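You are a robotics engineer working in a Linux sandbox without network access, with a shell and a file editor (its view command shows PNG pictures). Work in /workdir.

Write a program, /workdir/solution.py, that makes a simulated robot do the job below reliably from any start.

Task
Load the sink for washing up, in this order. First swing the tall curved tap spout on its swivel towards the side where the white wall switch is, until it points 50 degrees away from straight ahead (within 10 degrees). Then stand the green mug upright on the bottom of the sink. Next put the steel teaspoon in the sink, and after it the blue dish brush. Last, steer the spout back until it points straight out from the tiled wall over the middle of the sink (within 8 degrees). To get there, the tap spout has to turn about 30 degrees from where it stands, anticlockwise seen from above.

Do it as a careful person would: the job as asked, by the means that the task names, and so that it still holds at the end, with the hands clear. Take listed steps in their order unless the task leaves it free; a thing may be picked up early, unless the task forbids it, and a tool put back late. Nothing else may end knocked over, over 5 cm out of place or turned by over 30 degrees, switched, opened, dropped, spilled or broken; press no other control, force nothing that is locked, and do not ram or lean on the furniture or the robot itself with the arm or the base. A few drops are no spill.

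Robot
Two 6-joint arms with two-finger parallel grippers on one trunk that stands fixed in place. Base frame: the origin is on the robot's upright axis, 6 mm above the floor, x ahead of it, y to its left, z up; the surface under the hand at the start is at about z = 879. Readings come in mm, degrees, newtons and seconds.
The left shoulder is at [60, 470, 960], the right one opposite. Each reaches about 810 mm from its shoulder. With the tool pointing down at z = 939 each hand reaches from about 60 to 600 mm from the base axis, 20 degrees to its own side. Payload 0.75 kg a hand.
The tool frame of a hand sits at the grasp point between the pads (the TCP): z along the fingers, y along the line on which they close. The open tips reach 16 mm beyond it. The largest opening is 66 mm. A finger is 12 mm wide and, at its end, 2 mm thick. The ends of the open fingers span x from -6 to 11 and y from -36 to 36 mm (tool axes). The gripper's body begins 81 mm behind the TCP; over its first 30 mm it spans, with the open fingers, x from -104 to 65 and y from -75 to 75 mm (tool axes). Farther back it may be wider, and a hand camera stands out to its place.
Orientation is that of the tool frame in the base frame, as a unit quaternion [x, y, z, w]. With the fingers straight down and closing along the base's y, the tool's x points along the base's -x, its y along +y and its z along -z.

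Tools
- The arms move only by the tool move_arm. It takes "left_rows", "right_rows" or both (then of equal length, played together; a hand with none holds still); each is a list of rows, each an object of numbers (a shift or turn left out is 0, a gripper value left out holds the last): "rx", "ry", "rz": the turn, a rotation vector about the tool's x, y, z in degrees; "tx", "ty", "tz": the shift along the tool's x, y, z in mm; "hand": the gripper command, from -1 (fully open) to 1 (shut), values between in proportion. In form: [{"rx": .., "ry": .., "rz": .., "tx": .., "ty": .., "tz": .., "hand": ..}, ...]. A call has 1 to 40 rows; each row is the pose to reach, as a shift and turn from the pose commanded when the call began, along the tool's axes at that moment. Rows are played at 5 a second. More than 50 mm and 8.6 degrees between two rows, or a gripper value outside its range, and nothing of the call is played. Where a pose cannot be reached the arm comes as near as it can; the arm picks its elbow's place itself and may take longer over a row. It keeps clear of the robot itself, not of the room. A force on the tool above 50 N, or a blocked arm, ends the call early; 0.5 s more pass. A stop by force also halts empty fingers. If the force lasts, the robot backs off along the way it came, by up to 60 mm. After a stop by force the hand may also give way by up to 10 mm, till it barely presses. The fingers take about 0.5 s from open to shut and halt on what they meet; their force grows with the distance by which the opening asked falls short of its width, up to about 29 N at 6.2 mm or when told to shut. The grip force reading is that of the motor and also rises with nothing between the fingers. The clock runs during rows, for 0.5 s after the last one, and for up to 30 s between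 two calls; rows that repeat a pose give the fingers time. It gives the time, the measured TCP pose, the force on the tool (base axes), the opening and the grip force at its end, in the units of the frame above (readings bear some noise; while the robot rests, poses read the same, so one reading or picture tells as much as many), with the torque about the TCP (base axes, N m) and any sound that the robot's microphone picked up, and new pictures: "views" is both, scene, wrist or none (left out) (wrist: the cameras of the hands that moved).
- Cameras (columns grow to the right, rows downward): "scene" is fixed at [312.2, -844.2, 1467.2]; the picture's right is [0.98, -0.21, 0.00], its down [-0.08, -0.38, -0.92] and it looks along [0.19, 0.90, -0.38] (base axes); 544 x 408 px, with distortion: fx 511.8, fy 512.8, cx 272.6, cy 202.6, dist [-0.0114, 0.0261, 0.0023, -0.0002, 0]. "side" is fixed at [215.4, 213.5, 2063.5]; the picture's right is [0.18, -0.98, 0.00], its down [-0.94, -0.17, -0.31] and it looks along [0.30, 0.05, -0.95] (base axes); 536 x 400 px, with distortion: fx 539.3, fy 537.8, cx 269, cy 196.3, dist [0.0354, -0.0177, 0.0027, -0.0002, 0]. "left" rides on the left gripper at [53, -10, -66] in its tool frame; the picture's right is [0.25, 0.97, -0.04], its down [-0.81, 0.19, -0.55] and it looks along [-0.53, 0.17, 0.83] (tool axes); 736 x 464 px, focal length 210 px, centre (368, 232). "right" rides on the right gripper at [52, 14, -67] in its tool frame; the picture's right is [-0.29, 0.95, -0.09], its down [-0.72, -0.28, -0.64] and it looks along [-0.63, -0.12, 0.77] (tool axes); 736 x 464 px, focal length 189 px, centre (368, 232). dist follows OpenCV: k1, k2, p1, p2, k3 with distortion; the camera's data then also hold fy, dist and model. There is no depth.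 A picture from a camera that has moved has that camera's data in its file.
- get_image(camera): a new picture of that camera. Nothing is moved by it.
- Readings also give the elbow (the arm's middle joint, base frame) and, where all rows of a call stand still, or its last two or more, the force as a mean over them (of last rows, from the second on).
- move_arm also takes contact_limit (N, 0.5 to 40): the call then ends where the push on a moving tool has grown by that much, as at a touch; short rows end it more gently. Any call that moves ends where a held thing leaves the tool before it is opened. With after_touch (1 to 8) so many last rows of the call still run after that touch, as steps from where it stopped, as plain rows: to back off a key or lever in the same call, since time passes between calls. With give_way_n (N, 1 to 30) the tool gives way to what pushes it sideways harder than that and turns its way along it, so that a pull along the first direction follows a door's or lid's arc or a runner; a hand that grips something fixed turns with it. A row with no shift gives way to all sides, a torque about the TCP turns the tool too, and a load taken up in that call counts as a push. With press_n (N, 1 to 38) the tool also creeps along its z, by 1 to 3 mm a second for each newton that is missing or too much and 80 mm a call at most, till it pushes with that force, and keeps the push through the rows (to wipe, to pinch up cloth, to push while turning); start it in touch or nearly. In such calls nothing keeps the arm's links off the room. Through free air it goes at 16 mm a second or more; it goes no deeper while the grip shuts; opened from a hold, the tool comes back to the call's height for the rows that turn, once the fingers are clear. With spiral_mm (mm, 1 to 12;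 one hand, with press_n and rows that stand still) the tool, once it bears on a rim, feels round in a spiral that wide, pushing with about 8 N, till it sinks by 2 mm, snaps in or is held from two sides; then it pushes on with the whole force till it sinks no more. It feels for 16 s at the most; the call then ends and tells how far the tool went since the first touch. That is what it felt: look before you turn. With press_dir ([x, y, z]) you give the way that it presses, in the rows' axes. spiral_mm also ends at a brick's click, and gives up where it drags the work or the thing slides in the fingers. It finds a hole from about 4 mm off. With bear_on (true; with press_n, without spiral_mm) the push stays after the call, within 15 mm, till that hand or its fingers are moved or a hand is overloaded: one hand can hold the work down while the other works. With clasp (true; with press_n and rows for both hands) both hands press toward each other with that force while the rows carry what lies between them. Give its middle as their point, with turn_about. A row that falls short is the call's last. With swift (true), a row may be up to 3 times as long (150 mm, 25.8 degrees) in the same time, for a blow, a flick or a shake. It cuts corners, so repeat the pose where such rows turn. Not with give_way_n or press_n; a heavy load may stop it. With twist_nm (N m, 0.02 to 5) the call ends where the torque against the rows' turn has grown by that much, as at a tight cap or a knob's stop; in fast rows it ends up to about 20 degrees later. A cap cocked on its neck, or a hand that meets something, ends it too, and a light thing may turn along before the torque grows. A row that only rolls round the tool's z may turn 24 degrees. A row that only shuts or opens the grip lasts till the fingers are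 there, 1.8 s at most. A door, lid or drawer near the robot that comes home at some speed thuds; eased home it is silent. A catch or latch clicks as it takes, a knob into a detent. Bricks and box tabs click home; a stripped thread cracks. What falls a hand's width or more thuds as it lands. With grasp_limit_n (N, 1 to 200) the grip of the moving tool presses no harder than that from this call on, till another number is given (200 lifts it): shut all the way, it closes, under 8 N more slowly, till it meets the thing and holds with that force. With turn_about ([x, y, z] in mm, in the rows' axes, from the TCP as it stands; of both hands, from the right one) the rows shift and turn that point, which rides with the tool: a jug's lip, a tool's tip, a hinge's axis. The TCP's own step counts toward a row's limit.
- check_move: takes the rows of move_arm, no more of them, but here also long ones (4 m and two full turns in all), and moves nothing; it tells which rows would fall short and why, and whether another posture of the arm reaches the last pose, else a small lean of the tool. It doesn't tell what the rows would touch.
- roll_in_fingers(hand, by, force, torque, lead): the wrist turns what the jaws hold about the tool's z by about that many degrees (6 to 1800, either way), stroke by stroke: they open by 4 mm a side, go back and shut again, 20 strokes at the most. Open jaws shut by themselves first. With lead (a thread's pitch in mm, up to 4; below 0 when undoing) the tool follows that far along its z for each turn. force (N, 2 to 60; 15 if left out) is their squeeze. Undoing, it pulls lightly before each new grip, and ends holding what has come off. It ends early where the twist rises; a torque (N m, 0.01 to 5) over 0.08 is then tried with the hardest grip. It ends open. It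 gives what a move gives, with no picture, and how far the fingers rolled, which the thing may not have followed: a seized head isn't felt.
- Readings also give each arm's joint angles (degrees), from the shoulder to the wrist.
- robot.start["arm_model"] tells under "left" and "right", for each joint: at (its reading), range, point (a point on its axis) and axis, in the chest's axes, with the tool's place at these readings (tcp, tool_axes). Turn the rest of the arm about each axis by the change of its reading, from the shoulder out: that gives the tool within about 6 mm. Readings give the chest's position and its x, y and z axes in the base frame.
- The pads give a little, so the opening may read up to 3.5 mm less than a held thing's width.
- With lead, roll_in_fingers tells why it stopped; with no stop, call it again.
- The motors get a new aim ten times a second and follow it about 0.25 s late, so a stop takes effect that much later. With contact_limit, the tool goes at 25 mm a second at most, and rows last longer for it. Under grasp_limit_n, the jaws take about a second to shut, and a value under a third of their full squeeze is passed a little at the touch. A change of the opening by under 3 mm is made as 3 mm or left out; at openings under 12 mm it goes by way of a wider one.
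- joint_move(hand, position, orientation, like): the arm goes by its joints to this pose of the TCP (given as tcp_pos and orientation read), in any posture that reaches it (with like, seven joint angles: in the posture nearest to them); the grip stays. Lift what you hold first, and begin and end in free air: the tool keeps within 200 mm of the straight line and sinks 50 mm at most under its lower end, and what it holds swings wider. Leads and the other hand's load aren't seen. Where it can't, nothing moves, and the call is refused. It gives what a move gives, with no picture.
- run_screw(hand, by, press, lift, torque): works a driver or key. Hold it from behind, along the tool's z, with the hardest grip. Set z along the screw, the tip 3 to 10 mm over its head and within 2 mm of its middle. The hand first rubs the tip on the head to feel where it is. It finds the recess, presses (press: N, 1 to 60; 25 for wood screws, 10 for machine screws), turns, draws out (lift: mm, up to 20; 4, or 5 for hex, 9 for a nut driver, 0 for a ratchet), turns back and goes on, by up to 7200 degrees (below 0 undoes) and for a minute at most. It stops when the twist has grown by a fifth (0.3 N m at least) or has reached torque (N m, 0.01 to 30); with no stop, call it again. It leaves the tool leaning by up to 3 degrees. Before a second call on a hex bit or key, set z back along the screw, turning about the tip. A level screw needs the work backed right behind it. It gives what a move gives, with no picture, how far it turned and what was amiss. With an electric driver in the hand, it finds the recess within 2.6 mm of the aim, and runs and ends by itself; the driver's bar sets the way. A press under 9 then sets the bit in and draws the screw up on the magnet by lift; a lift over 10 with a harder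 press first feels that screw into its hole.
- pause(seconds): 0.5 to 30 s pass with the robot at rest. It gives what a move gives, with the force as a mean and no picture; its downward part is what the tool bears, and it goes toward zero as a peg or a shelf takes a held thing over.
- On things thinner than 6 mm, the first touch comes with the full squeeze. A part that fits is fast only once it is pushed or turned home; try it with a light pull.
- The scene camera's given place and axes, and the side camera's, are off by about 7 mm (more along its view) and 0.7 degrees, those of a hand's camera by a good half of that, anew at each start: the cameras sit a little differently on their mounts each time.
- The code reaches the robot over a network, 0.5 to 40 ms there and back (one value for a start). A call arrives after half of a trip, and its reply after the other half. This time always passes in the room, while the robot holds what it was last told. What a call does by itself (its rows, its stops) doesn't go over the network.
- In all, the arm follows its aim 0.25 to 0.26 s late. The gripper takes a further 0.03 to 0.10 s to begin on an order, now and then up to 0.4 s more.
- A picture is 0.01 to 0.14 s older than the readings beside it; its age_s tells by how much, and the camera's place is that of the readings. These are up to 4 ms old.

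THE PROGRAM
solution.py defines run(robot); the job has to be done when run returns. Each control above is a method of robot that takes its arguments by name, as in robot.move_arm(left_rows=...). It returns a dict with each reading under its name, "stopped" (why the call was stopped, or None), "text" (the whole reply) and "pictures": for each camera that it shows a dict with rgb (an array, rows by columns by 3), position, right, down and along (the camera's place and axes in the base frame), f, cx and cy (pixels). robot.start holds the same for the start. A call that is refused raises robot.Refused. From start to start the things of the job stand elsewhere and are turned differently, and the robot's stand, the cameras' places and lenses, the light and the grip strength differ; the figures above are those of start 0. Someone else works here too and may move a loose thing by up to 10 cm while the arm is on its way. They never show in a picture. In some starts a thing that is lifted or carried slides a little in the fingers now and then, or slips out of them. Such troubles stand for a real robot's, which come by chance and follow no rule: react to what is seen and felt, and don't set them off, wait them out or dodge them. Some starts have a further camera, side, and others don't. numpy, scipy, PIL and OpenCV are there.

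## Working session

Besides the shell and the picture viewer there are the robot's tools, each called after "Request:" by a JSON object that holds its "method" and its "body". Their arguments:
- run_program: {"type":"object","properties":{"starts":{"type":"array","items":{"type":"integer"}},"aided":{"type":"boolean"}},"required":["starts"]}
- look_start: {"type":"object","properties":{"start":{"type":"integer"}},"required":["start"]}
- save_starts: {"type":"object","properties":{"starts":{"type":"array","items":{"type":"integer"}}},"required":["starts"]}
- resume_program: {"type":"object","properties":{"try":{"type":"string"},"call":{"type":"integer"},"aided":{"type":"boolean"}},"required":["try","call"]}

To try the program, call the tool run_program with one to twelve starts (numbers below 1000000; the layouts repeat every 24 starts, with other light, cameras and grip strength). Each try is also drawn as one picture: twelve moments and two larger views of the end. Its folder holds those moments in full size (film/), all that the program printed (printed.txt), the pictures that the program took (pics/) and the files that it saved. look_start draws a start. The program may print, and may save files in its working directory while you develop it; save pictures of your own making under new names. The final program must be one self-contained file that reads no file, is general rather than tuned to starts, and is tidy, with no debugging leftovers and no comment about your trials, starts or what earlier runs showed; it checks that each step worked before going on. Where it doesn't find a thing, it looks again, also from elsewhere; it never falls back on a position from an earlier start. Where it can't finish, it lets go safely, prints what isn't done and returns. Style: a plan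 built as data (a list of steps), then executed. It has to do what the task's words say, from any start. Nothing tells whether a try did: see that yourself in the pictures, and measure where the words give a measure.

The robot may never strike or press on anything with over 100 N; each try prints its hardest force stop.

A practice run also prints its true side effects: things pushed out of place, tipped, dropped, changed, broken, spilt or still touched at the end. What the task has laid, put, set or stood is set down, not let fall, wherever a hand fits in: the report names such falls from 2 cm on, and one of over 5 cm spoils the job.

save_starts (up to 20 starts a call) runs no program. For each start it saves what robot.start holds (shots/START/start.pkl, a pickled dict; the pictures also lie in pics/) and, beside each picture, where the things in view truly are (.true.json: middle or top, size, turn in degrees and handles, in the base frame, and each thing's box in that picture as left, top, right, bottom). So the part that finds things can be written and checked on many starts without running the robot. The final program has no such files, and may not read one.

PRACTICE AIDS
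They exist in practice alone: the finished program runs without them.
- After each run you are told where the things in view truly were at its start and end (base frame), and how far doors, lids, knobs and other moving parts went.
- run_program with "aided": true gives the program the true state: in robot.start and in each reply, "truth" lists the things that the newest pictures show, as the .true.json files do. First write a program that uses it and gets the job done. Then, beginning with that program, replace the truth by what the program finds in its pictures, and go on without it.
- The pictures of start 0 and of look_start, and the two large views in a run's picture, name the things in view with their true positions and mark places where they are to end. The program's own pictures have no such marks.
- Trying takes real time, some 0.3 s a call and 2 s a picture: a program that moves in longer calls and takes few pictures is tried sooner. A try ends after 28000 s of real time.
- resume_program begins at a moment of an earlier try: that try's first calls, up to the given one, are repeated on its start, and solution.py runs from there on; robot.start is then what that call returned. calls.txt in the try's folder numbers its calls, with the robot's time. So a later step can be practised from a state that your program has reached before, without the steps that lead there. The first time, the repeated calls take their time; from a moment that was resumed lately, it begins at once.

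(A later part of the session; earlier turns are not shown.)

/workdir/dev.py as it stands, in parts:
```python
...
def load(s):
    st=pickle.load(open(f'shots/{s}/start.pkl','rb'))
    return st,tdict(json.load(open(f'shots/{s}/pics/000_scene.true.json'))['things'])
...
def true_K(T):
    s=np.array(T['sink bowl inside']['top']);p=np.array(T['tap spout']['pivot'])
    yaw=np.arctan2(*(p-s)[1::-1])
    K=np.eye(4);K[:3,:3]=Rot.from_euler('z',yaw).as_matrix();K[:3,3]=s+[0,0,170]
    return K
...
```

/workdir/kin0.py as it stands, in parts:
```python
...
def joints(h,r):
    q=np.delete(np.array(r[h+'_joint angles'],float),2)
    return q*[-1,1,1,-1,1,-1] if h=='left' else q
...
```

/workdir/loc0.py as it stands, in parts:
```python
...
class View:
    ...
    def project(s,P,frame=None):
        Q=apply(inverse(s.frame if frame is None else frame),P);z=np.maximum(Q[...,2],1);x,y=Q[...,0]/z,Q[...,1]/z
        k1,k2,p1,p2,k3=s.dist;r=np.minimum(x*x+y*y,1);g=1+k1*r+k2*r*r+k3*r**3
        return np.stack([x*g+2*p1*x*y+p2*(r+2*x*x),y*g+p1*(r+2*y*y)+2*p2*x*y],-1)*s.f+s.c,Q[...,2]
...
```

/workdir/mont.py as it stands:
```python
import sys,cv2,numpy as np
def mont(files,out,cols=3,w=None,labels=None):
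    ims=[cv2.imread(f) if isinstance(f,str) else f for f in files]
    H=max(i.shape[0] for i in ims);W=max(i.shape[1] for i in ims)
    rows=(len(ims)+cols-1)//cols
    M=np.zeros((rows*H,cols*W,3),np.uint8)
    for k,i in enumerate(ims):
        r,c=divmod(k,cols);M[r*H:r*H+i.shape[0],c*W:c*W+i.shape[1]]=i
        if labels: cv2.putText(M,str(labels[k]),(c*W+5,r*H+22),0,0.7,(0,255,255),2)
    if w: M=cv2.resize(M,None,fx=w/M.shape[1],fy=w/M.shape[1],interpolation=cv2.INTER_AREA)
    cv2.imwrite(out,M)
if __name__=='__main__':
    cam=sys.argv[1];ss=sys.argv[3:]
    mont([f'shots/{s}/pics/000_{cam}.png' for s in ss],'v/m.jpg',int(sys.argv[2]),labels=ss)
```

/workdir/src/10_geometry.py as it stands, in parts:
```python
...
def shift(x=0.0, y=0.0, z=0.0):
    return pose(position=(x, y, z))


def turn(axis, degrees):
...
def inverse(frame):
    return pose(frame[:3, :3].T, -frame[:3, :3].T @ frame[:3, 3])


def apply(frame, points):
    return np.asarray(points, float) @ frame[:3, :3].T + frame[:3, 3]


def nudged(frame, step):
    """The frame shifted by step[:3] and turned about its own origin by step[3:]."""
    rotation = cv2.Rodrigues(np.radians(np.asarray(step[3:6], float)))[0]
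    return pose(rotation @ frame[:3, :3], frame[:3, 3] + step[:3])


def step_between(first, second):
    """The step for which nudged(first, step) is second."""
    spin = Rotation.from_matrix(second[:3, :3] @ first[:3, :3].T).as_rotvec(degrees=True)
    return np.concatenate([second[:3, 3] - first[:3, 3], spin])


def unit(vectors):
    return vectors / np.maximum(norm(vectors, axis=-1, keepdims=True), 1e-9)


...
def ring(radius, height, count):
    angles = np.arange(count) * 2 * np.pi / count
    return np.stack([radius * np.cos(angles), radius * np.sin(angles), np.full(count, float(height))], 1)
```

```bash
cd /workdir; cat > src/00_head.py <<'E'
"""Load the sink: swing the spout aside, put in mug, teaspoon and brush, swing the spout back.

Lengths are in mm and angles in degrees. Unless a name says "base", poses are in the kitchen
frame: origin at counter height over the middle of the bowl, x towards the tiles, y to the left.
"""
import math
from collections import namedtuple

import cv2
import numpy as np
from numpy.linalg import norm
from scipy import ndimage
from scipy.spatial.transform import Rotation

# Shapes of the fixtures. Where they stand is found in the pictures.
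COUNTER_FRONT, WALL, COUNTER_END = -315.5, 304.5, 930.0
RIM_FRONT, RIM_BACK, RIM_SIDE, RIM_HEIGHT = -220.0, 283.0, 266.0, 3.0
BOWL_TOP, BOWL_FLOOR, BOWL_DEPTH, BOWL_CORNER = (185.0, 232.5), (173.0, 218.0), 170.0, 45.0
DRAIN_X, DRAIN_RADIUS = 30.0, 44.5
TILE_WIDTH, TILE_HEIGHT, TILE_JOINT = 152.2, 78.5, -14.5
CUPBOARD_FRONT, CUPBOARD_SIDE, CUPBOARD_BOTTOM = -40.0, 240.0, 470.0
TAP_X, SPOUT_REACH, SPOUT_TUBE, SPOUT_BEND, SPOUT_MOUTH = 235.0, 190.0, 11.0, 270.0, 220.0

# The arms.
HANDS = ("left", "right")
SHOULDER = {"left": np.array([60.0, 470.0, 959.9]), "right": np.array([60.0, -470.0, 959.9])}
JOINT_SIGN = {"left": np.array([-1, 1, 1, -1, 1, -1]), "right": np.ones(6)}
JOINT_LOW = np.array([-120.0, -60.0, 2.0, -120.0, 12.0, -172.0])
JOINT_HIGH = np.array([120.0, 69.0, 165.0, 120.0, 124.0, 172.0])
UPPER_ARM, ELBOW_OFFSET, FOREARM, HAND_LENGTH = 300.0, 59.55, 300.0, 199.8
FINGER_TIP, WIDE_OPEN = 16.0, 66.0


class Setback(Exception):
    """An attempt did not work out; the step may be tried again."""


E
cat > src/20_kinematics.py <<'E'
# ---------------------------------------------------------------- arm kinematics

def turns(axis, degrees):
    """A stack of frames, one for each angle."""
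    c, s = np.cos(np.radians(degrees)), np.sin(np.radians(degrees))
    i, j = {"x": (1, 2), "y": (2, 0), "z": (0, 1)}[axis]
    frames = np.tile(np.eye(4), np.shape(degrees) + (1, 1))
    frames[..., i, i] = frames[..., j, j] = c
    frames[..., j, i], frames[..., i, j] = s, -s
    return frames


def shifts(x=0.0, y=0.0, z=0.0):
    positions = np.stack(np.broadcast_arrays(x, y, z), -1)
    frames = np.tile(np.eye(4), positions.shape[:-1] + (1, 1))
    frames[..., :3, 3] = positions
    return frames


def elbow_in_base(hand, joints):
    return (shift(*SHOULDER[hand]) @ turns("z", joints[..., 0]) @ turns("y", joints[..., 1])
            @ shift(ELBOW_OFFSET, 0, UPPER_ARM) @ turns("y", joints[..., 2] - 90))


def tool_in_base(hand, joints):
    return (elbow_in_base(hand, joints) @ shift(FOREARM) @ turns("x", joints[..., 3])
            @ turns("y", joints[..., 4]) @ turns("x", joints[..., 5]) @ (shift(HAND_LENGTH) @ turn("y", 90)))


def joints_for(hand, tools):
    """Elbow-up joint angles for tool poses in the base frame, and the reach left in hand (mm)."""
    wrist = tools[..., :3, 3] - HAND_LENGTH * tools[..., :3, 2] - SHOULDER[hand]
    upper, kink = math.hypot(UPPER_ARM, ELBOW_OFFSET), math.atan2(ELBOW_OFFSET, UPPER_ARM)
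    span = norm(wrist, axis=-1)
    bend = np.arccos(np.clip((span ** 2 - upper ** 2 - FOREARM ** 2) / (2 * upper * FOREARM), -1, 1))
    slope = np.arctan2(norm(wrist[..., :2], axis=-1), wrist[..., 2])
    waist = np.degrees(np.arctan2(wrist[..., 1], wrist[..., 0]))
    shoulder = np.degrees(slope - np.arctan2(FOREARM * np.sin(bend), upper + FOREARM * np.cos(bend)) - kink)
    elbow = np.degrees(bend + kink)
    rest = turns("y", 90 - shoulder - elbow) @ turns("z", -waist) @ tools @ turn("y", -90)
    twist = np.degrees(np.arctan2(rest[..., 1, 0], -rest[..., 2, 0]))
    pitch = np.degrees(np.arccos(np.clip(rest[..., 0, 0], -1, 1)))
    roll = np.degrees(np.arctan2(rest[..., 0, 1], rest[..., 0, 2]))
    return np.stack([waist, shoulder, elbow, twist, pitch, roll], -1), upper + FOREARM - span


def box_points(xs, ys, zs, pitch=24.0):
    axes = [np.linspace(low, high, int(math.ceil((high - low) / pitch)) + 1) for low, high in (xs, ys, zs)]
    return np.stack(np.meshgrid(*axes), -1).reshape(-1, 3)


# The gripper in its tool frame: rail, motor and wrist, the two camera brackets; a finger's sections.
GRIPPER_BOXES = (((-38, 38), (-75, 75), (-104, -81)), ((-30, 30), (-34, 34), (-224, -128)),
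                 ((38, 66), (-32, 32), (-92, -60)), ((-112, -42), (-23, 23), (-138, -92)))
FINGER_BLADE = np.array([(x, y, z) for xs, ys, z in (((-5, 7), (0, 2), 16), ((-9, 13), (0, 11), -8),
                                                     ((-14, 19), (0, 22), -32)) for x in xs for y in ys], float)
FINGER_ROOT = np.array([(x, y, z) for x in (-17, 21) for y, z in
                        ((0, -33), (23, -30), (30, -36), (33, -46), (29, -58), (23, -76), (0, -76))], float)


def both_fingers(part, opening):
    return [(part + (0, opening / 2, 0)) * (1, side, 1) for side in (1, -1)]


E
cat > a.py <<'E'
from dev import *
import loc0,kin0
for f in('00_head','10_geometry','20_kinematics'):exec(open(f'src/{f}.py').read())
np.set_printoptions(precision=2)
E=[];Q=[];D=[]
for s in(2,19,0,7):
  log=pickle.load(open(f'runs/004_start{s}/log.pkl','rb'));prev={h:kin0.joints(h,log[0][2]) for h in HANDS}
  for h,C,r in log[1:]:
    q=kin0.joints(h,r);qc,_=joints_for(h,C);E.append(q-qc);Q.append(q);D.append(np.sign(q-prev[h]));prev[h]=q
E,Q,D=map(np.array,(E,Q,D))
r=np.radians;t5=np.cos(r(Q[:,1]+Q[:,2]-90+Q[:,4]));t3=np.cos(r(Q[:,1]+Q[:,2]-90));t2=np.sin(r(Q[:,1]+11))
for j in range(6):
    A=np.c_[D[:,j],np.ones(len(E)),t2,t5];x=np.linalg.lstsq(A,E[:,j],rcond=None)[0];print(j,x,(E[:,j]-A@x).std().round(2),'per arm fric',np.array([np.mean(((E[:,j]-A[:,1:]@x[1:])*D[:,j])[k*12:k*12+12]) for k in range(8)]),'mean',np.array([np.mean((E[:,j]-A@x)[k*12:k*12+12]) for k in range(8)]))
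M,out=pickle.load(open('fit2.pkl','rb'));ims=[]
for s,c in((2,'scene'),(5,'scene'),(18,'side'),(3,'scene')):
    o=[o for o in out if o[:2]==(s,c)][0];v=o[5];K=o[3];st,T=load(s);im=cv2.resize(v.rgb[...,::-1],None,fx=2,fy=2,interpolation=cv2.INTER_CUBIC);im=(255*(im/255.)**.6).astype(np.uint8)
    def dots(P,col):
        for u in v.project(P)[0]:cv2.circle(im,tuple((u*2+1).astype(int)),1,col,-1)
    for h in HANDS:
        F=inverse(K)@tool_in_base(h,kin0.joints(h,st))
        for b in GRIPPER_BOXES: cv2.polylines(im,[cv2.convexHull((v.project(apply(F,box_points(*b)))[0]*2).astype(np.int32))],True,(0,255,0))
        dots(apply(F,np.vstack(both_fingers(FINGER_BLADE,66)+both_fingers(FINGER_ROOT,66))),(0,0,255))
    a=np.linspace(0,np.pi,20);P=np.vstack([np.c_[-95+95*np.cos(a),0*a,270+95*np.sin(a)],np.linspace((0,0,0),(0,0,270),10),np.linspace((-190,0,220),(-190,0,270),6)])
    dots(apply(shift(235)@turn('z',20),P),(255,0,255))
    dots(np.vstack([np.linspace((-40,240,470),e,30) for e in((304,240,470),(-40,900,470),(-40,240,900))]),(255,255,0))
    dots(np.linspace((-315,930,0),(304,930,0),20),(255,255,0))
    ims.append(im)
mont(ims,'v/m.jpg',2)
E
python3 a.py
```

```text
0 [-0.19 -0.05  0.09  0.07] 0.1 per arm fric [-0.2  -0.2  -0.2  -0.2  -0.22 -0.14 -0.11 -0.21] mean [-0.05 -0.    0.01  0.   -0.04  0.03  0.    0.04]
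1 [-0.92  0.67  1.05  0.24] 0.26 per arm fric [-0.98 -1.   -0.92 -0.9  -0.73 -0.79 -1.08 -0.91] mean [-0.05 -0.04  0.02  0.    0.05 -0.03  0.02  0.03]
2 [-0.48  0.38 -0.02 -0.05] 0.16 per arm fric [-0.46 -0.6  -0.44 -0.42 -0.54 -0.45 -0.46 -0.46] mean [ 0.    0.01 -0.04 -0.05 -0.02  0.01  0.05  0.03]
3 [ 0.08  0.03 -0.03 -0.08] 0.08 per arm fric [0.04 0.06 0.09 0.05 0.03 0.05 0.09 0.05] mean [ 0.02 -0.    0.05  0.03 -0.   -0.05 -0.01 -0.03]
4 [-0.26 -0.01  0.05  0.35] 0.16 per arm fric [-0.14 -0.31 -0.24 -0.32 -0.33 -0.2  -0.25 -0.29] mean [-0.01  0.01  0.    0.04  0.03 -0.02 -0.07  0.02]
5 [-0.32 -0.01  0.13 -0.02] 0.21 per arm fric [-0.32 -0.43 -0.27 -0.22 -0.23 -0.31 -0.49 -0.27] mean [ 0.04 -0.06  0.01 -0.03 -0.03  0.04  0.03  0.  ]
```

View /workdir/v/m.jpg

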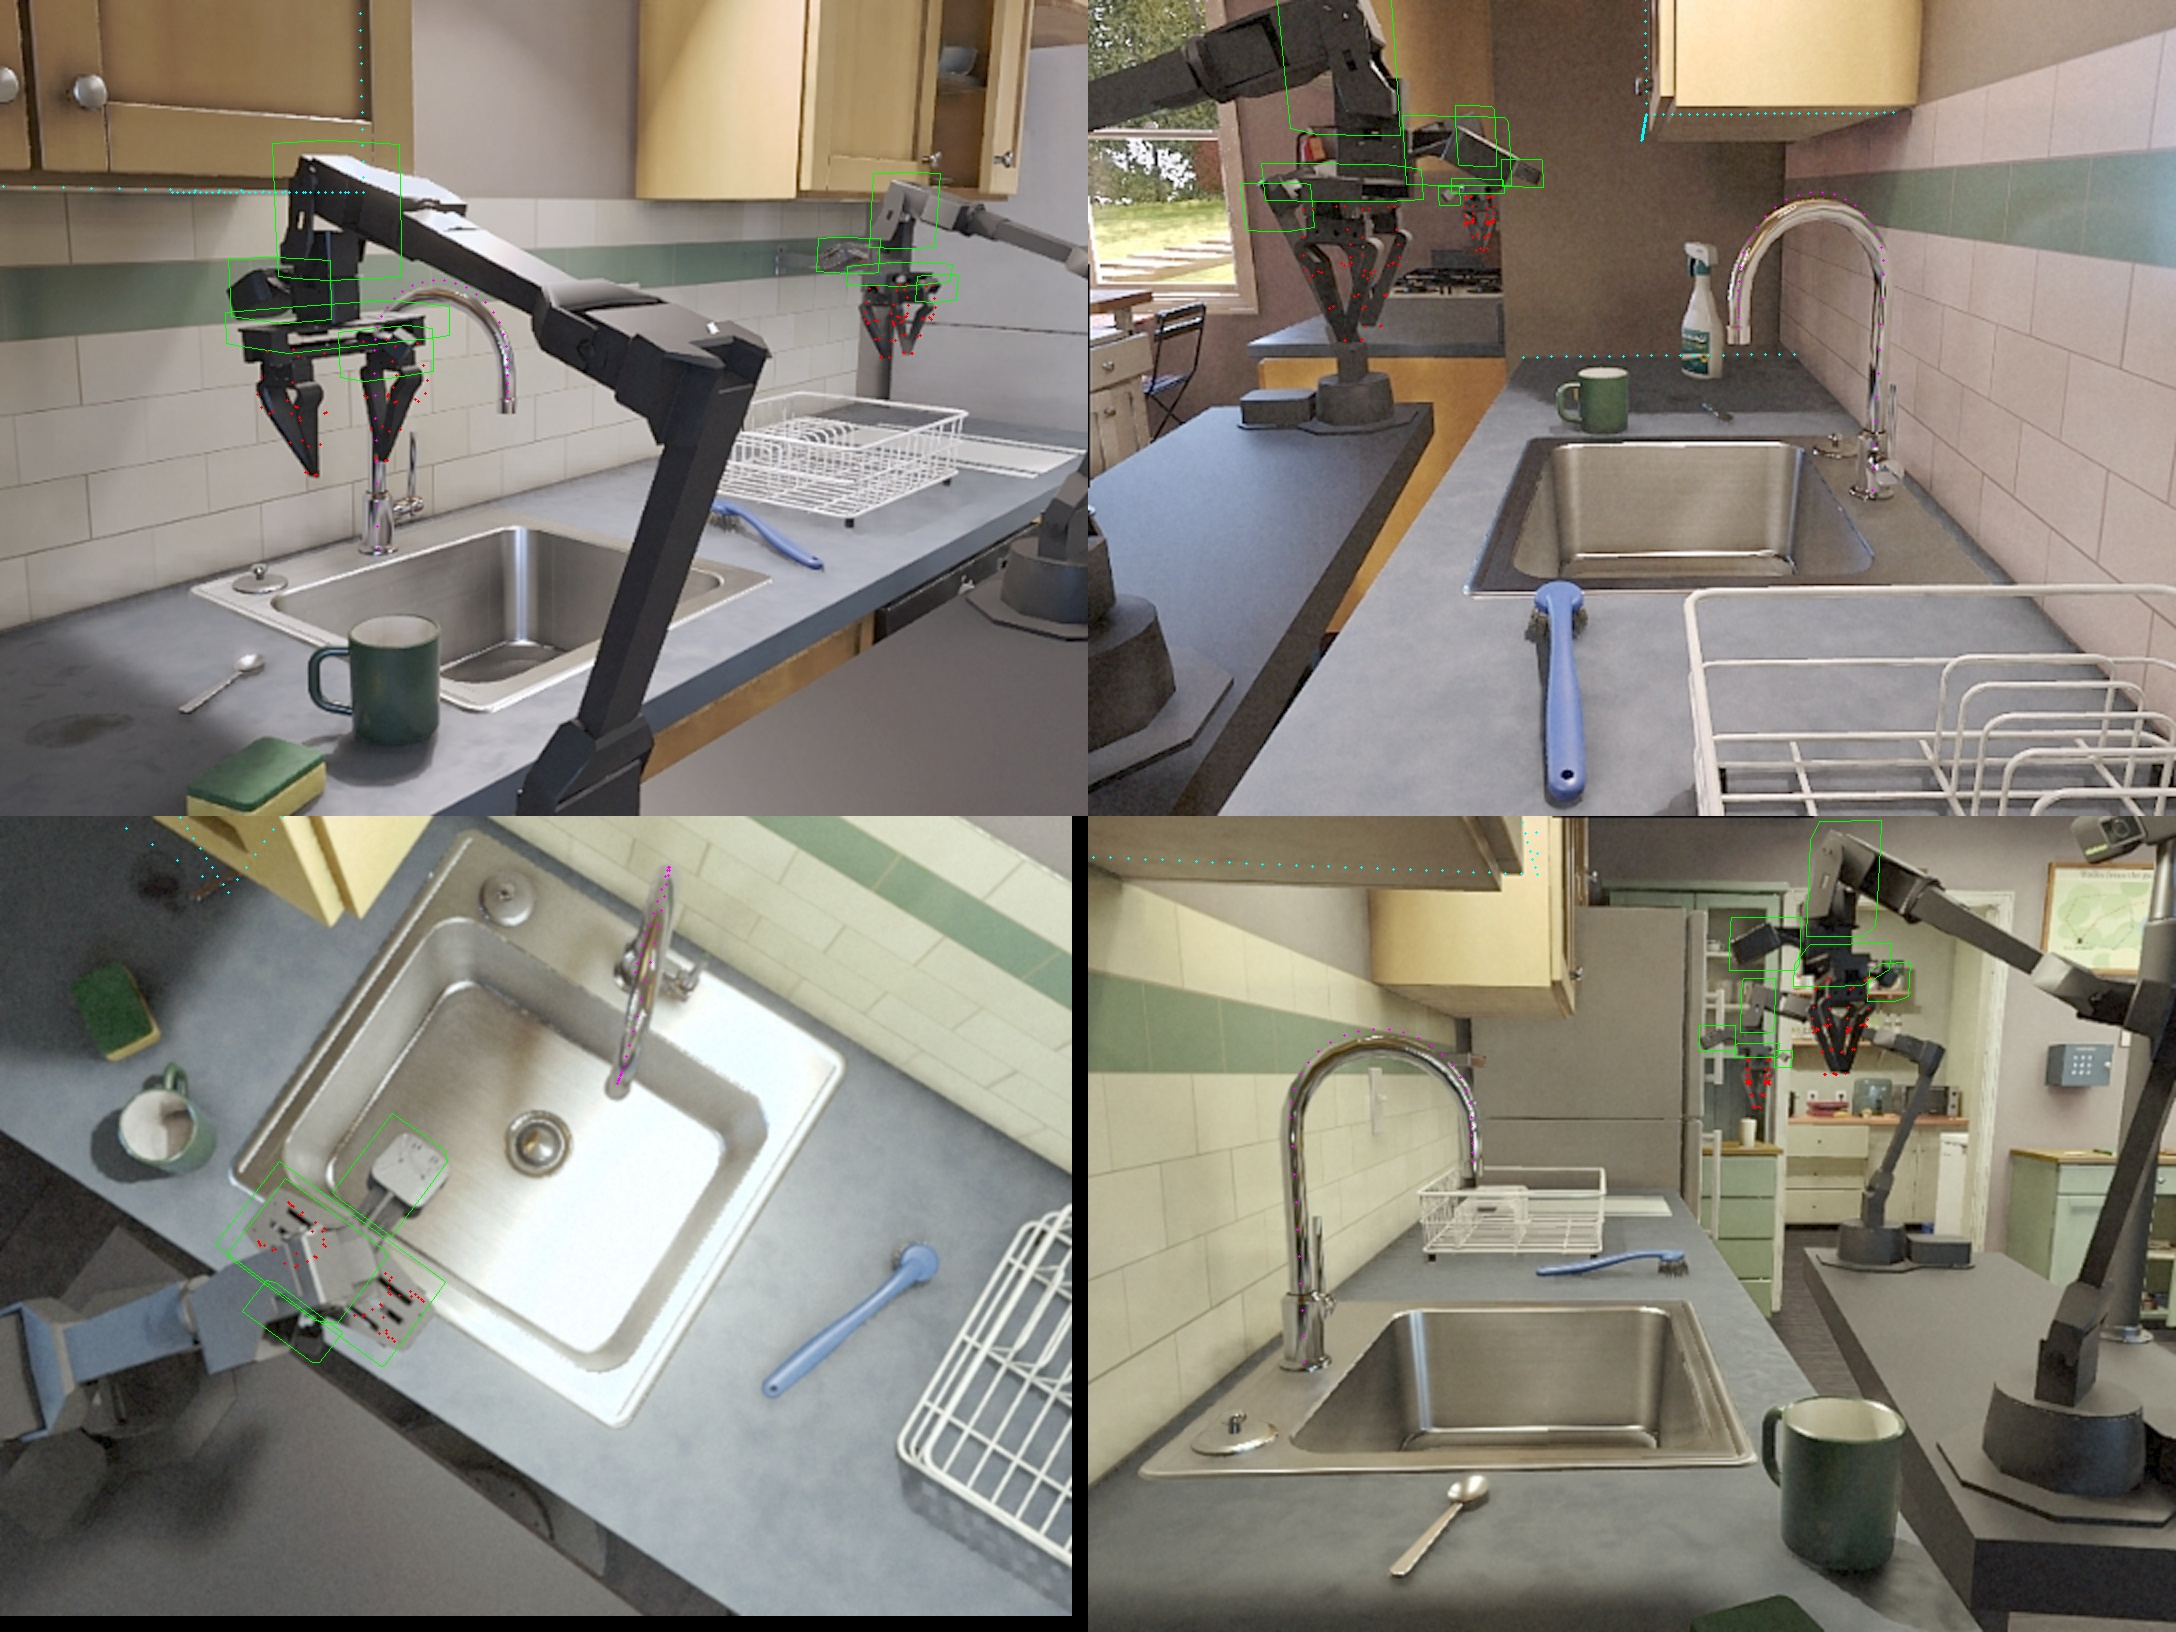

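```bash
cd /workdir; sed -i 's/^CUPBOARD_FRONT.*/CUPBOARD_FRONT, CUPBOARD_SIDE, CUPBOARD_BOTTOM = -30.0, 205.0, 470.0/; s/^TAP_X, SPOUT_REACH.*/TAP_X, SPOUT_REACH, SPOUT_TUBE, SPOUT_BEND, SPOUT_MOUTH = 235.0, 190.0, 11.0, 256.0, 202.0/' src/00_head.py
cat > src/30_world.py <<'E'
# ---------------------------------------------------------------- the things and the room

Block = namedtuple("Block", "xs ys zs corner", defaults=(0.0,))

MUG_RADIUS, MUG_HEIGHT, MUG_WALL = 41.0, 92.0, 4.0
# Each shape in its own frame: z = 0 underneath, x towards the handle, bowl, head or the tiles.
SHAPES = {
    "mug": (Block((-41, 41), (-41, 41), (0, 92), 41), Block((41, 78), (-7, 7), (20, 82))),
    "teaspoon": (Block((-68, 25), (-6, 6), (0, 7)), Block((25, 68), (-14, 14), (0, 7))),
    "brush": (Block((-125, 75), (-12, 12), (0, 36)), Block((75, 125), (-25, 25), (0, 40), 25)),
    "sponge": (Block((-62, 62), (-62, 62), (0, 35), 62),),
    "bottle": (Block((-60, 60), (-60, 60), (0, 275), 60),),
    "rack": (Block((-160, 160), (-210, 210), (0, 127), 25),),
    "spout": (Block((-202, 12), (-12, 12), (SPOUT_MOUTH, 363), 12),),
    "tap": (Block((-25, 25), (-85, 25), (0, 170)), Block((-12, 12), (-12, 12), (0, 260), 12)),
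    "cupboards": (Block((-150, 305), (CUPBOARD_SIDE, 950), (CUPBOARD_BOTTOM, 1200)),
                  Block((-200, 305), (-1500, -560), (CUPBOARD_BOTTOM, 1200))),
}


def outline_distance(points, centre, half, corner):
    """Signed distance in plan from a rectangle with rounded corners."""
    x = np.abs(points[..., 0] - centre[0]) - half[0] + corner
    y = np.abs(points[..., 1] - centre[1]) - half[1] + corner
    return np.hypot(np.maximum(x, 0), np.maximum(y, 0)) + np.minimum(np.maximum(x, y), 0) - corner


def shape_distance(name, frame, points):
    local = apply(inverse(frame), points)
    nearest = np.inf
    for block in SHAPES[name]:
        centre, half = np.mean(block[:3], 1), np.ptp(block[:3], 1) / 2
        flat = outline_distance(local, centre, half, block.corner)
        tall = np.abs(local[..., 2] - centre[2]) - half[2]
        nearest = np.minimum(nearest, np.hypot(np.maximum(flat, 0), np.maximum(tall, 0))
                             + np.minimum(np.maximum(flat, tall), 0))
    return nearest


def shape_points(name):
    parts = []
    for block in SHAPES[name]:
        if block.corner:
            parts += [ring(block.corner, z, 10) + (np.mean(block.xs), 0, 0) for z in block.zs]
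        else:
            parts.append(box_points(*block[:3], pitch=42))
    return np.vstack(parts)


def inside_bowl(points):
    """How far inside the bowl's wall the points are, in plan."""
    taper = np.clip(-points[..., 2] / BOWL_DEPTH, 0, 1) * (BOWL_TOP[1] - BOWL_FLOOR[1])
    return -outline_distance(points, (0, 0), BOWL_TOP, BOWL_CORNER) - taper


def in_sink(frame):
    return frame[2, 3] < -60 and inside_bowl(frame[:3, 3]) > 0


def spout_frame(angle):
    return shift(TAP_X) @ turn("z", angle)


def spread(frames, points):
    """The points carried by each frame of a stack."""
    return points @ np.swapaxes(frames[..., :3, :3], -1, -2) + frames[..., None, :3, 3]


class Room:
    """What is believed to stand where, and how far points keep from it."""

    def __init__(self):
        self.frames = {"tap": shift(TAP_X), "cupboards": np.eye(4)}

    def distance(self, points, skip=None, landing=False):
        """With landing, the surface right under the points does not count."""
        inside = inside_bowl(points)
        height = points[..., 2] + (45 if landing else 0)
        nearest = np.where(height > 0, np.hypot(height, np.maximum(inside, 0)),
                           np.minimum(np.maximum(inside, height), height + BOWL_DEPTH))
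        nearest = np.minimum(nearest, np.minimum(WALL - points[..., 0], COUNTER_END - points[..., 1]))
        for name, frame in self.frames.items():
            if name != skip:
                nearest = np.minimum(nearest, shape_distance(name, frame, points))
        return nearest


E
cat > src/60_arm.py <<'E'
# ---------------------------------------------------------------- moving an arm

GRIPPER_POINTS = np.vstack([box_points(*box) for box in GRIPPER_BOXES])
GRIPPER_CORNERS = np.vstack([box_points(*box, pitch=200) for box in GRIPPER_BOXES])
FOREARM_POINTS, FOREARM_RADIUS = np.linspace((0, 0, 0), (FOREARM, 0, 0), 9), 32.0
JOINT_FRICTION = np.array([0.19, 0.9, 0.48, 0.0, 0.26, 0.32])
MIN_CLEARANCE, MIN_REACH = 11.0, 4.0

Load = namedtuple("Load", "name grasp width")


def joint_sag(joints):
    """How far the arm's own weight bends the soft joints."""
    level = math.cos(math.radians(joints[1] + joints[2] + joints[4] - 90))
    return np.array([0, 0.67 + 1.05 * math.sin(math.radians(joints[1] + 11)) + 0.24 * level, 0.37, 0, 0.35 * level, 0])


def straight(first, last):
    step = step_between(first, last)
    count = int(max(norm(step[:3]) / 12, norm(step[3:]) / 3)) + 2
    return np.array([nudged(first, step * part) for part in np.linspace(0, 1, count)])


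class Arm:
    """Plans and plays the motions of one arm; paths are arrays of joint angles."""

    def __init__(self, hand, link, calibration, room):
        self.hand, self.link, self.calibration, self.room = hand, link, calibration, room
        self.aim = self.joints()
        self.commanded = tool_in_base(hand, self.aim)
        self.drag = np.zeros(6)
        self.trim = np.zeros(6)
        self.load = None

    def joints(self):
        return self.link.joints(self.hand)

    def width(self):
        return self.link.reading[self.hand + "_gripper_width"]

    def tool(self, joints=None):
        return self.calibration.tool(self.hand, self.joints() if joints is None else joints)

    def shoulder(self):
        return apply(inverse(self.calibration.kitchen()), SHOULDER[self.hand])

    def solve(self, tools):
        """Joint angles for tool poses, and the reach in hand: negative where a joint is past its end."""
        joints, reach = joints_for(self.hand, self.calibration.kitchen() @ tools)
        joints = joints - self.calibration.offsets(self.hand)
        allowed = np.all((joints > JOINT_LOW) & (joints < JOINT_HIGH), -1)
        return joints, np.where(allowed, reach, np.minimum(reach, -1))

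    def clearance(self, joints, opening, skip=None, landing=False, body=GRIPPER_POINTS):
        """The least distance between arm and room, for each posture."""
        tools = self.tool(joints)
        fingers = np.vstack(both_fingers(FINGER_BLADE, opening) + both_fingers(FINGER_ROOT[3::7], opening))
        forearm = spread(self.calibration.elbow(self.hand, joints), FOREARM_POINTS)
        return np.minimum.reduce([self.room.distance(spread(tools, body), skip).min(-1),
                                  self.room.distance(spread(tools, fingers), skip, landing).min(-1) + 4,
                                  self.room.distance(forearm, skip).min(-1) - FOREARM_RADIUS])

    def path_clearance(self, path):
        clear = self.clearance(path, self.width())
        if self.load:
            carried = spread(self.tool(path) @ inverse(self.load.grasp), shape_points(self.load.name))
            clear = np.minimum(clear, self.room.distance(carried).min(-1))
        return clear

    def within_reach(self, tools):
        """The poses, drawn towards the shoulder as far as the arm's length demands."""
        tools = np.array(tools)
        for _ in range(4):
            short = np.maximum(MIN_REACH - joints_for(self.hand, self.calibration.kitchen() @ tools)[1], 0)
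            tools[..., :2, 3] += unit(self.shoulder()[:2] - tools[..., :2, 3]) * short[..., None]
        return tools

    def line(self, first, last):
        """The path along a straight line, or None where the joints do not allow it."""
        path, reach = self.solve(self.within_reach(straight(first, last)))
        return path if reach[1:].min() > 0 and np.abs(np.diff(path, axis=0)).max() < 30 else None

    def ways_out(self, joints):
        """Paths that leave a posture upwards and then draw the hand in."""
        start = self.tool(joints)
        ways = [joints[None]]
        for height in [start[2, 3]] + [z for z in (60, 105, 150, 195) if z > start[2, 3] + 10]:
            top = self.within_reach(shift(z=height - start[2, 3]) @ start)
            inward = self.shoulder()[:2] - top[:2, 3]
            rise = self.line(start, top)
            for pull in (0, 90, 200):
                if rise is not None and norm(inward) - pull > 200:
                    back = self.line(top, shift(*unit(inward) * pull) @ top)
                    if back is not None:
                        ways.append(np.vstack([rise, back]))
        return ways

    def path_cost(self, path, ends):
        """Length, plus a price on passing closer to anything than the ends of the route demand."""
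        places = self.tool(path)[:, :3, 3]
        clear = self.path_clearance(path)
        least, wanted = MIN_CLEARANCE + 4, 40.0
        for place, room_there in ends:
            away = norm(places - place, axis=1)
            least = np.minimum(least, room_there - 5 + 0.05 * np.maximum(away - 170, 0))
            wanted = np.minimum(wanted, room_there + 0.5 * away)
        if np.any(clear < least):
            return np.inf
        return norm(np.diff(places, axis=0), axis=1).sum() + np.maximum(wanted - clear, 0).max() ** 2

    def route(self, goal):
        """The best clear path from the present posture to the goal posture."""
        ends = [(self.tool(end)[:3, 3], self.path_clearance(end[None])[0]) for end in (self.aim, goal)]
        outs, ins = ([(self.path_cost(way, ends), way) for way in self.ways_out(end)] for end in (self.aim, goal))
        pairs = [(out_cost + in_cost, norm(self.tool(out[-1])[:3, 3] - self.tool(back[-1])[:3, 3]), out, back)
                 for out_cost, out in outs for in_cost, back in ins]
        best, best_cost = None, np.inf
        for cost, gap, out, back in sorted(pairs, key=lambda pair: pair[0] + pair[1]):
            if cost + gap >= best_cost:
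                break
            across = np.linspace(out[-1], back[-1], int(np.abs(out[-1] - back[-1]).max() / 2) + 2)
            cost += self.path_cost(across, ends)
            if cost < best_cost:
                best, best_cost = np.vstack([out, across, back[::-1]]), cost
        if best is None:
            raise Setback(f"no clear way for the {self.hand} arm")
        return best

    def paced(self, path, pace):
        """The path resampled into rows of at most pace mm that start and end gently."""
        path = np.vstack([self.aim, path])
        tools = self.tool(path)
        steps = np.array([step_between(a, b) for a, b in zip(tools, tools[1:])])
        effort = np.maximum.reduce([norm(steps[:, :3], axis=1) / pace, norm(steps[:, 3:], axis=1) / 5.5,
                                    np.abs(np.diff(path, axis=0)).max(1) / 7])
        run_up = np.concatenate([[0], np.cumsum(effort + 1e-6)])
        count = int(math.ceil(run_up[-1])) + 2
        speed = np.minimum(np.minimum(np.arange(1, count + 1), np.arange(count, 0, -1)), 3)
        marks = np.cumsum(speed) / speed.sum() * run_up[-1]
        return np.stack([np.interp(marks, run_up, column) for column in path.T], 1)

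    def play(self, path, pace=32.0, **options):
        """Follows a path, leaning into the joints' friction and sag. A stop raises Setback."""
        postures = self.paced(path, pace)
        for part in np.array_split(postures, math.ceil(len(postures) / 36)):
            commands = [self.commanded]
            for posture in part:
                self.drag = np.clip(self.drag + (posture - self.aim) / 0.15, -1, 1)
                self.aim = posture
                command = tool_in_base(self.hand, posture - joint_sag(posture) + JOINT_FRICTION * self.drag + self.trim)
                last, step = commands[-1], step_between(commands[-1], command)
                pieces = int(max(norm(step[:3]) / 48, norm(step[3:]) / 8)) + 1
                commands += [nudged(last, step * (piece + 1) / pieces) for piece in range(pieces)]
            for first in range(1, len(commands), 40):
                self.send(commands[first:first + 40], **options)

    def send(self, commands, **options):
        steps = [step_between(np.eye(4), inverse(self.commanded) @ command) for command in commands]
        rows = [dict(zip(("tx", "ty", "tz", "rx", "ry", "rz"), step.tolist())) for step in steps]
        stopped = self.link.call("move_arm", **{self.hand + "_rows": rows}, **options)["stopped"]
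        if not stopped:
            self.commanded = commands[-1]
            return
        self.aim = self.joints()
        reached = tool_in_base(self.hand, self.aim)
        passed = np.vstack([straight(a, b) for a, b in zip([self.commanded] + commands, commands)])
        self.commanded = min(passed, key=lambda command: norm(step_between(command, reached) * (1, 1, 1, 3, 3, 3)))
        raise Setback(f"the {self.hand} arm stopped: {stopped}")

    def travel(self, tool):
        goal, reach = self.solve(tool)
        if reach <= 0:
            raise Setback(f"a pose is out of the {self.hand} arm's reach")
        self.play(self.route(goal), 24.0 if self.load else 34.0)

    def slide(self, tool, pace=14.0, **options):
        path = self.line(self.tool(self.aim), tool)
        if path is None:
            raise Setback(f"a straight move is out of the {self.hand} arm's reach")
        self.play(path, pace, **options)

    def settle(self):
        """Trims the command until the hand, in free air, rests where it is meant to."""
        for _ in range(2):
            if norm(self.tool()[:3, 3] - self.tool(self.aim)[:3, 3]) < 2.5:
                return
            self.trim = np.clip(self.trim + self.aim - self.joints(), -2.5, 2.5)
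            self.play(self.aim[None])

    def open_to(self, width):
        self.link.call("move_arm", **{self.hand + "_rows": [{"hand": float(1 - 2 * width / WIDE_OPEN)}]})

    def jump_to(self, joints):
        """A joint move, which also fixes the commanded pose that later rows refer to."""
        command = tool_in_base(self.hand, joints - joint_sag(joints))
        like = np.insert(joints * JOINT_SIGN[self.hand], 2, 0.0)
        self.drag = np.sign(joints - self.joints())
        self.link.call("joint_move", hand=self.hand, position=command[:3, 3].tolist(), like=like.tolist(),
                       orientation=Rotation.from_matrix(command[:3, :3]).as_quat().tolist())
        self.aim, self.commanded, self.trim = joints, command, np.zeros(6)

    def rest_posture(self):
        return joints_for(self.hand, shift(*SHOULDER[self.hand]) @ shift(215, 0, 130) @ turn("y", 180))[0]

    def park(self):
        rest = self.rest_posture()
        if np.abs(self.aim - rest).max() > 1:
            self.play(self.route(rest))
            self.jump_to(rest)


E
cat > src/70_planner.py <<'E'
# ---------------------------------------------------------------- choosing grasps and places

Handling = namedtuple("Handling", "opening release thinnest thickest")
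HANDLING = {"mug": Handling(50.0, 30.0, 0.6, 12.0), "teaspoon": Handling(32.0, 24.0, 1.0, 16.0),
            "brush": Handling(50.0, 38.0, 6.0, 28.0)}
HOVER, RELAY_COST, DOWN = 65.0, 7.0, turn("y", 180)

# One way to move a thing: the arm, the tool's pose in the thing's frame and the frame it ends in.
Transfer = namedtuple("Transfer", "arm grasp target cost direct")


def grasps_on(name, count=500):
    """Tool poses in the thing's frame, and how little each one is liked."""
    random = np.random.default_rng(0)
    flip = 180.0 * random.integers(2, size=count)
    lean = random.triangular(-30, 12, 50, count)
    leaning = turns("z", flip) @ DOWN @ turns("y", -lean)
    if name == "mug":
        on_rim = turns("z", random.uniform(48, 312, count)) @ shift(MUG_RADIUS - MUG_WALL / 2, 0, MUG_HEIGHT - 16)
        return on_rim @ turn("z", 90) @ leaning, (lean / 25) ** 2
    middle, span, tip_height, roll_limit = {"teaspoon": (-6, 12, 0, 24), "brush": (-15, 35, 5, 30)}[name]
    along = random.triangular(-1, 0, 1, count)
    roll = random.triangular(-1, 0, 1, count)
    tips = shifts(middle + span * along, 0, tip_height + 6 * np.abs(np.sin(np.radians(lean))))
    grasps = tips @ turns("x", roll_limit * roll) @ leaning @ shift(-1, 0, -FINGER_TIP)
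    return grasps, (lean / 30) ** 2 + along ** 2 + 6 * roll ** 2


def pose_costs(arm, name, tools, opening, body=GRIPPER_POINTS):
    """How awkward it is to hold the thing with the tool in each pose; infinite where it cannot be done."""
    joints, reach = arm.solve(tools)
    costs = np.full(len(tools), np.inf)
    able = np.flatnonzero((reach > MIN_REACH) & (np.abs(joints[:, 3]) < 40) & (np.abs(joints[:, 5]) < 155))
    able = able[arm.solve(shift(z=25) @ tools[able])[1] > MIN_REACH - 1]
    able = able[arm.solve(shift(z=-12) @ tools[able])[1] > MIN_REACH - 1]
    if len(able):
        joints, reach = joints[able], reach[able]
        clear = arm.clearance(joints, opening, name, True, body)
        cost = ((np.maximum(34 - clear, 0) / 12) ** 2 + (np.maximum(24 - reach, 0) / 18) ** 2
                + (joints[:, 3] / 30) ** 2 + (joints[:, 5] / 140) ** 2)
        costs[able] = np.where(clear > MIN_CLEARANCE, cost, np.inf)
    return costs


def pick_costs(arm, name, frames, grasps):
    return pose_costs(arm, name, frames @ grasps, HANDLING[name].opening)


def standing_costs(room, name, frames):
    """How cramped the thing would be in each frame."""
    clear = room.distance(spread(frames, shape_points(name)), name, True).min(-1)
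    return np.where(clear > 14, (np.maximum(34 - clear, 0) / 14) ** 2, np.inf)


def sink_transfers(arms, room, name, count=40000, keep=70):
    """Varied ways to put the thing on the sink's floor; those that are not direct need a relay first."""
    random = np.random.default_rng(1)
    transfers = []
    for arm in [arm for arm in arms if arm.load and arm.load.name == name] or arms:
        if arm.load and arm.load.name == name:
            grasps, liking, picking = arm.load.grasp[None], np.zeros(1), np.zeros(1)
        else:
            grasps, liking = grasps_on(name)
            picking = pick_costs(arm, name, room.frames[name], grasps) if name in room.frames else liking + np.inf
        direct = picking < RELAY_COST
        getting = liking + np.minimum(picking, RELAY_COST)
        odds = np.exp(-liking / 4) * np.where(direct, len(direct) / max(direct.sum(), 1), 1)
        which = random.choice(len(grasps), count, p=odds / odds.sum())
        x, y = (random.uniform(25 - half, half - 25, count) for half in BOWL_FLOOR)
        targets = shifts(x, y, -BOWL_DEPTH) @ turns("z", random.uniform(0, 360, count))
        tools = targets @ grasps[which]
        rough = pose_costs(arm, name, tools, HANDLING[name].release, GRIPPER_CORNERS)
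        able = np.flatnonzero(np.isfinite(rough))
        if not len(able):
            continue
        from_drain = norm(spread(targets[able], shape_points(name))[..., :2] - (DRAIN_X, 0), axis=-1).min(-1)
        on_drain = np.clip((DRAIN_RADIUS + 12 - from_drain) / 12, 0, 1) * (2 if name == "brush" else 30)
        base = getting[which[able]] + standing_costs(room, name, targets[able]) + on_drain
        order = np.argsort(base + rough[able])
        cells = np.c_[targets[able, :2, 3] // 35, np.rint(targets[able, :2, 0] * (0.7 if name == "mug" else 1.2))]
        best = order[np.sort(np.unique(cells[order], axis=0, return_index=True)[1])]
        best = best[np.isfinite(base[best])]
        best = best[np.unique((np.linspace(0, 1, keep) ** 2 * (len(best) - 1)).astype(int))] if len(best) > keep else best
        costs = base[best] + pose_costs(arm, name, tools[able[best]], HANDLING[name].release)
        transfers += [Transfer(arm, grasps[which[i]], targets[i], cost, direct[which[i]])
                      for i, cost in zip(able[best], costs) if np.isfinite(cost)]
    return transfers


def crowding(name, transfers, later_name, later_transfers):
    """For each pair, how much the first thing would be in the way of setting down the later one."""
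    fingers = np.vstack(both_fingers(FINGER_BLADE, HANDLING[later_name].release)
                        + both_fingers(FINGER_ROOT, HANDLING[later_name].release))
    points = np.array([np.vstack([apply(later.target @ later.grasp, np.vstack([GRIPPER_POINTS, fingers])),
                                  apply(later.target, shape_points(later_name))]) for later in later_transfers])
    clear = np.array([shape_distance(name, first.target, points).min(-1) for first in transfers])
    return np.where(clear > 16, (np.maximum(45 - clear, 0) / 14) ** 2, 40.0)


def choose_sink_transfer(arms, room, name, later_names):
    """The best way into the sink that also leaves room for the things that follow."""
    names = [name] + list(later_names)
    choices = [(each, sink_transfers(arms, room, each)) for each in names]
    if not choices[0][1]:
        raise Setback(f"no place in the sink can be reached with the {name}")
    choices = [choice for choice in choices if choice[1]]
    grid = np.ix_(*[range(len(transfers)) for _, transfers in choices])
    total = 0.0
    for i, (each, transfers) in enumerate(choices):
        total = total + np.array([transfer.cost for transfer in transfers])[grid[i]]
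        for j in range(i + 1, len(choices)):
            total = total + crowding(each, transfers, *choices[j])[grid[i], grid[j]]
    return choices[0][1][np.unravel_index(total.argmin(), total.shape)[0]]


def counter_frames(room, name, count=6000):
    """Free places on the bare counter, clear of its front edge and of the sink's rim, with their costs."""
    random = np.random.default_rng(2)
    x = np.where(random.random(count) < 0.6, random.uniform(-275, -260, count), random.uniform(-270, 50, count))
    frames = shifts(x, random.uniform(-480, 480, count)) @ turns("z", random.uniform(0, 360, count))
    points = spread(frames, ring(MUG_RADIUS - 6, 0, 12) if name == "mug" else shape_points(name))
    off_rim = outline_distance(points, ((RIM_FRONT + RIM_BACK) / 2, 0), ((RIM_BACK - RIM_FRONT) / 2, RIM_SIDE), 15)
    margin = np.minimum(off_rim, points[..., 0] - COUNTER_FRONT).min(-1)
    costs = standing_costs(room, name, frames) + (np.maximum(25 - margin, 0) / 15) ** 2
    free = (margin > 9) & np.isfinite(costs)
    return frames[free], costs[free]


def choose_relay(arms, room, name, onward):
    """A move to a place on the counter from which the onward transfer can take the thing."""
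    frames, costs = counter_frames(room, name)
    costs = costs + 2 * pick_costs(onward.arm, name, frames, onward.grasp)
    best = np.argsort(costs)[:120]
    frames, costs = frames[best], costs[best]
    grasps, liking = grasps_on(name)
    relays = []
    for arm in arms:
        picking = liking + pick_costs(arm, name, room.frames[name], grasps)
        for i in np.argsort(picking)[:80]:
            if np.isfinite(picking[i]):
                total = picking[i] + costs + pose_costs(arm, name, frames @ grasps[i], HANDLING[name].release)
                relays.append(Transfer(arm, grasps[i], frames[total.argmin()], total.min(), True))
    relays = [relay for relay in relays if np.isfinite(relay.cost)]
    if not relays:
        raise Setback(f"the {name} cannot be brought within reach of the sink")
    return min(relays, key=lambda relay: relay.cost)


E
cat > plan_test.py <<'E'
from dev import *
import time,sys
for f in('00_head','10_geometry','20_kinematics','30_world','60_arm','70_planner'):exec(open(f'src/{f}.py').read())
exec(open('truthf.py').read())
class Cal:
    def __init__(s,K):s.K=K
    def kitchen(s):return s.K
    def offsets(s,h):return np.zeros(6)
    def tool(s,h,q):return inverse(s.K)@tool_in_base(h,q)
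    def elbow(s,h,q):return inverse(s.K)@elbow_in_base(h,q)
class Lk:
    def __init__(s,r):s.reading=r
    def joints(s,h):return np.delete(s.reading[h+'_joint angles'],2)*JOINT_SIGN[h]
def d(t):
    tool=t.target@t.grasp;q,r=t.arm.solve(tool)
    return f"{t.arm.hand[0]}({t.target[0,3]:.0f},{t.target[1,3]:.0f}) lean{math.degrees(math.acos(-tool[2,2])):.0f}/{math.degrees(math.asin(tool[2,1])):.0f} c{t.cost:.1f}"
for s in map(int,sys.argv[1:]):
    st,T=load(s);K=true_K(T);room=Room();room.frames.update(true_frames(T,K));room.frames['spout']=spout_frame(50)
    arms=[Arm(h,Lk(st),Cal(K),room) for h in HANDS];names=['mug','teaspoon','brush'];t0=time.time();o=f'{s}: '
    for i,n in enumerate(names):
        try:
            for k in range(3):
                t=choose_sink_transfer(arms,room,n,names[i+1:]);dr=t.direct
                if not dr: t=choose_relay(arms,room,n,t)
                a=t.arm;a.aim=a.rest_posture();g=room.frames[n]@t.grasp;a.route(a.solve(a.within_reach(g@shift(z=-HOVER)))[0])
                del room.frames[n];a.load=Load(n,t.grasp,5);a.aim=a.solve(shift(z=25)@g)[0]
                try:a.route(a.solve(shift(z=25)@t.target@t.grasp)[0])
                finally:a.load=None
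                room.frames[n]=t.target;o+=d(t)+(' | ' if dr else ' > ')
                if dr:break
        except Setback as e:o+=f'FAIL {e} | '
    print(o,round(time.time()-t0))
E
cat > truthf.py <<'E'
def true_frames(T,K):
    out={}
    for n,m,off in(('mug','mug',shift(-13,4)@turn('z',-35)),('teaspoon','teaspoon',turn('z',90)),('dish brush','brush',np.eye(4)),('dish rack','rack',turn('z',90)),('surface spray','bottle',np.eye(4)),('sponge','sponge',np.eye(4))):
        if n in T:
            t=T[n];out[m]=inverse(K)@shift(*t['centre'][:2],t['foot_top_z'][0] if 'foot_top_z' in t else K[2,3])@turn('z',t.get('yaw',0))@off
    return out
E
export OMP_NUM_THREADS=1; (python3 plan_test.py $(seq 0 11) > o1.txt 2>&1 & python3 plan_test.py $(seq 12 23) > o2.txt 2>&1; wait); cat o1.txt o2.txt
```

```text
0: l(-70,-151) lean3/0 c0.4 | l(65,96) lean3/2 c0.3 | r(-261,-269) lean1/-1 c1.3 > l(-68,44) lean4/-1 c0.4 |  8
1: l(-267,161) lean0/0 c1.1 > r(-70,90) lean8/0 c0.3 | l(-270,147) lean2/-2 c0.9 > r(54,-105) lean15/-2 c0.4 | r(-2,-50) lean6/-2 c2.2 |  7
2: l(86,131) lean6/0 c1.0 | l(-51,65) lean2/2 c0.7 | r(3,-94) lean15/5 c0.8 |  5
3: l(-92,-109) lean0/0 c0.1 | l(-65,102) lean4/-0 c0.4 | r(-266,-310) lean12/4 c0.7 > l(-26,49) lean3/2 c0.3 |  6
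4: l(-269,230) lean1/0 c1.1 > r(-65,115) lean20/0 c0.7 | l(-274,204) lean22/4 c1.8 > r(-76,-10) lean14/2 c1.2 | r(-1,-113) lean9/0 c0.7 |  6
5: l(-67,106) lean21/0 c5.3 | l(-274,27) lean27/13 c3.8 > r(-77,-93) lean5/3 c0.6 | r(44,-89) lean14/-2 c1.5 |  5
6: l(-30,133) lean12/0 c0.7 | l(-270,147) lean2/-2 c0.7 > r(-70,8) lean17/1 c2.0 | r(-1,-113) lean9/0 c0.5 |  5
7: l(-76,73) lean27/0 c4.6 | l(-262,110) lean14/-1 c1.7 > r(-78,-81) lean5/5 c0.3 | r(26,-108) lean15/-6 c1.3 |  5
8: l(-268,126) lean0/0 c0.6 > r(-89,141) lean8/0 c0.3 | l(-275,144) lean1/-1 c0.2 > r(-45,11) lean14/-3 c0.6 | r(-15,-112) lean4/-1 c0.2 |  9
9: r(94,-91) lean28/0 c1.4 | l(-274,308) lean1/-1 c0.2 > r(-62,-118) lean6/-1 c0.2 | r(-73,61) lean7/3 c0.4 |  6
10: l(-268,140) lean4/0 c1.4 > r(-75,87) lean19/0 c0.9 | l(-271,100) lean1/-0 c0.6 > r(-87,-59) lean9/9 c1.8 | r(-15,-112) lean4/-1 c0.2 |  6
11: l(-4,114) lean31/0 c1.7 | l(-274,74) lean21/8 c1.5 > r(-58,-14) lean6/-1 c0.4 | r(41,-89) lean15/-5 c0.7 |  5
12: r(107,-116) lean45/0 c4.2 | l(-261,184) lean2/-2 c0.2 > r(-44,-101) lean15/-2 c0.4 | r(-43,71) lean12/4 c0.7 |  5
13: l(-268,126) lean0/0 c0.6 > r(83,-103) lean8/0 c0.4 | l(-270,147) lean14/-5 c1.8 > r(-78,-59) lean4/3 c0.3 | r(-40,87) lean14/2 c0.4 |  9
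14: l(34,142) lean5/0 c0.1 | l(48,-76) lean24/-14 c3.4 | l(-77,23) lean31/27 c6.7 |  6
15: l(-37,125) lean11/0 c0.9 | l(-270,147) lean2/-2 c0.5 > r(-72,-110) lean7/-6 c0.7 | r(-7,-64) lean2/-2 c0.4 |  6
16: l(1,130) lean5/0 c0.1 | l(-78,-105) lean5/-1 c0.3 | r(-266,-398) lean21/-4 c1.9 > l(12,-66) lean7/-2 c0.2 |  7
17: l(-57,152) lean27/0 c5.7 | l(-260,112) lean15/-2 c2.1 > r(-63,3) lean6/2 c1.4 | r(-15,-112) lean4/-1 c0.2 |  5
18: l(42,135) lean1/0 c0.0 | l(72,-112) lean14/2 c0.7 | r(-273,-239) lean12/-1 c0.9 > l(-69,5) lean4/2 c0.3 |  7
19: l(5,103) lean35/0 c2.9 | l(-270,233) lean6/-1 c1.2 > r(73,-121) lean28/-3 c1.8 | r(-79,-40) lean11/3 c0.8 |  5
20: l(-5,110) lean33/0 c2.2 | l(-271,100) lean7/3 c1.5 > r(-71,-90) lean4/3 c0.3 | r(44,-89) lean14/-2 c1.5 |  6
21: l(39,112) lean27/0 c2.8 | l(-83,116) lean6/2 c3.0 | FAIL no clear way for the right arm |  5
22: r(32,-146) lean16/0 c0.9 | l(-242,313) lean14/-2 c1.6 > r(55,101) lean14/-2 c0.4 | r(-67,11) lean7/5 c0.3 |  8
23: l(-268,157) lean1/0 c0.9 > r(-81,96) lean5/0 c0.1 | l(-274,126) lean18/5 c1.5 > r(-71,-81) lean5/4 c0.3 | r(-15,-112) lean4/-1 c1.1 |  8
```

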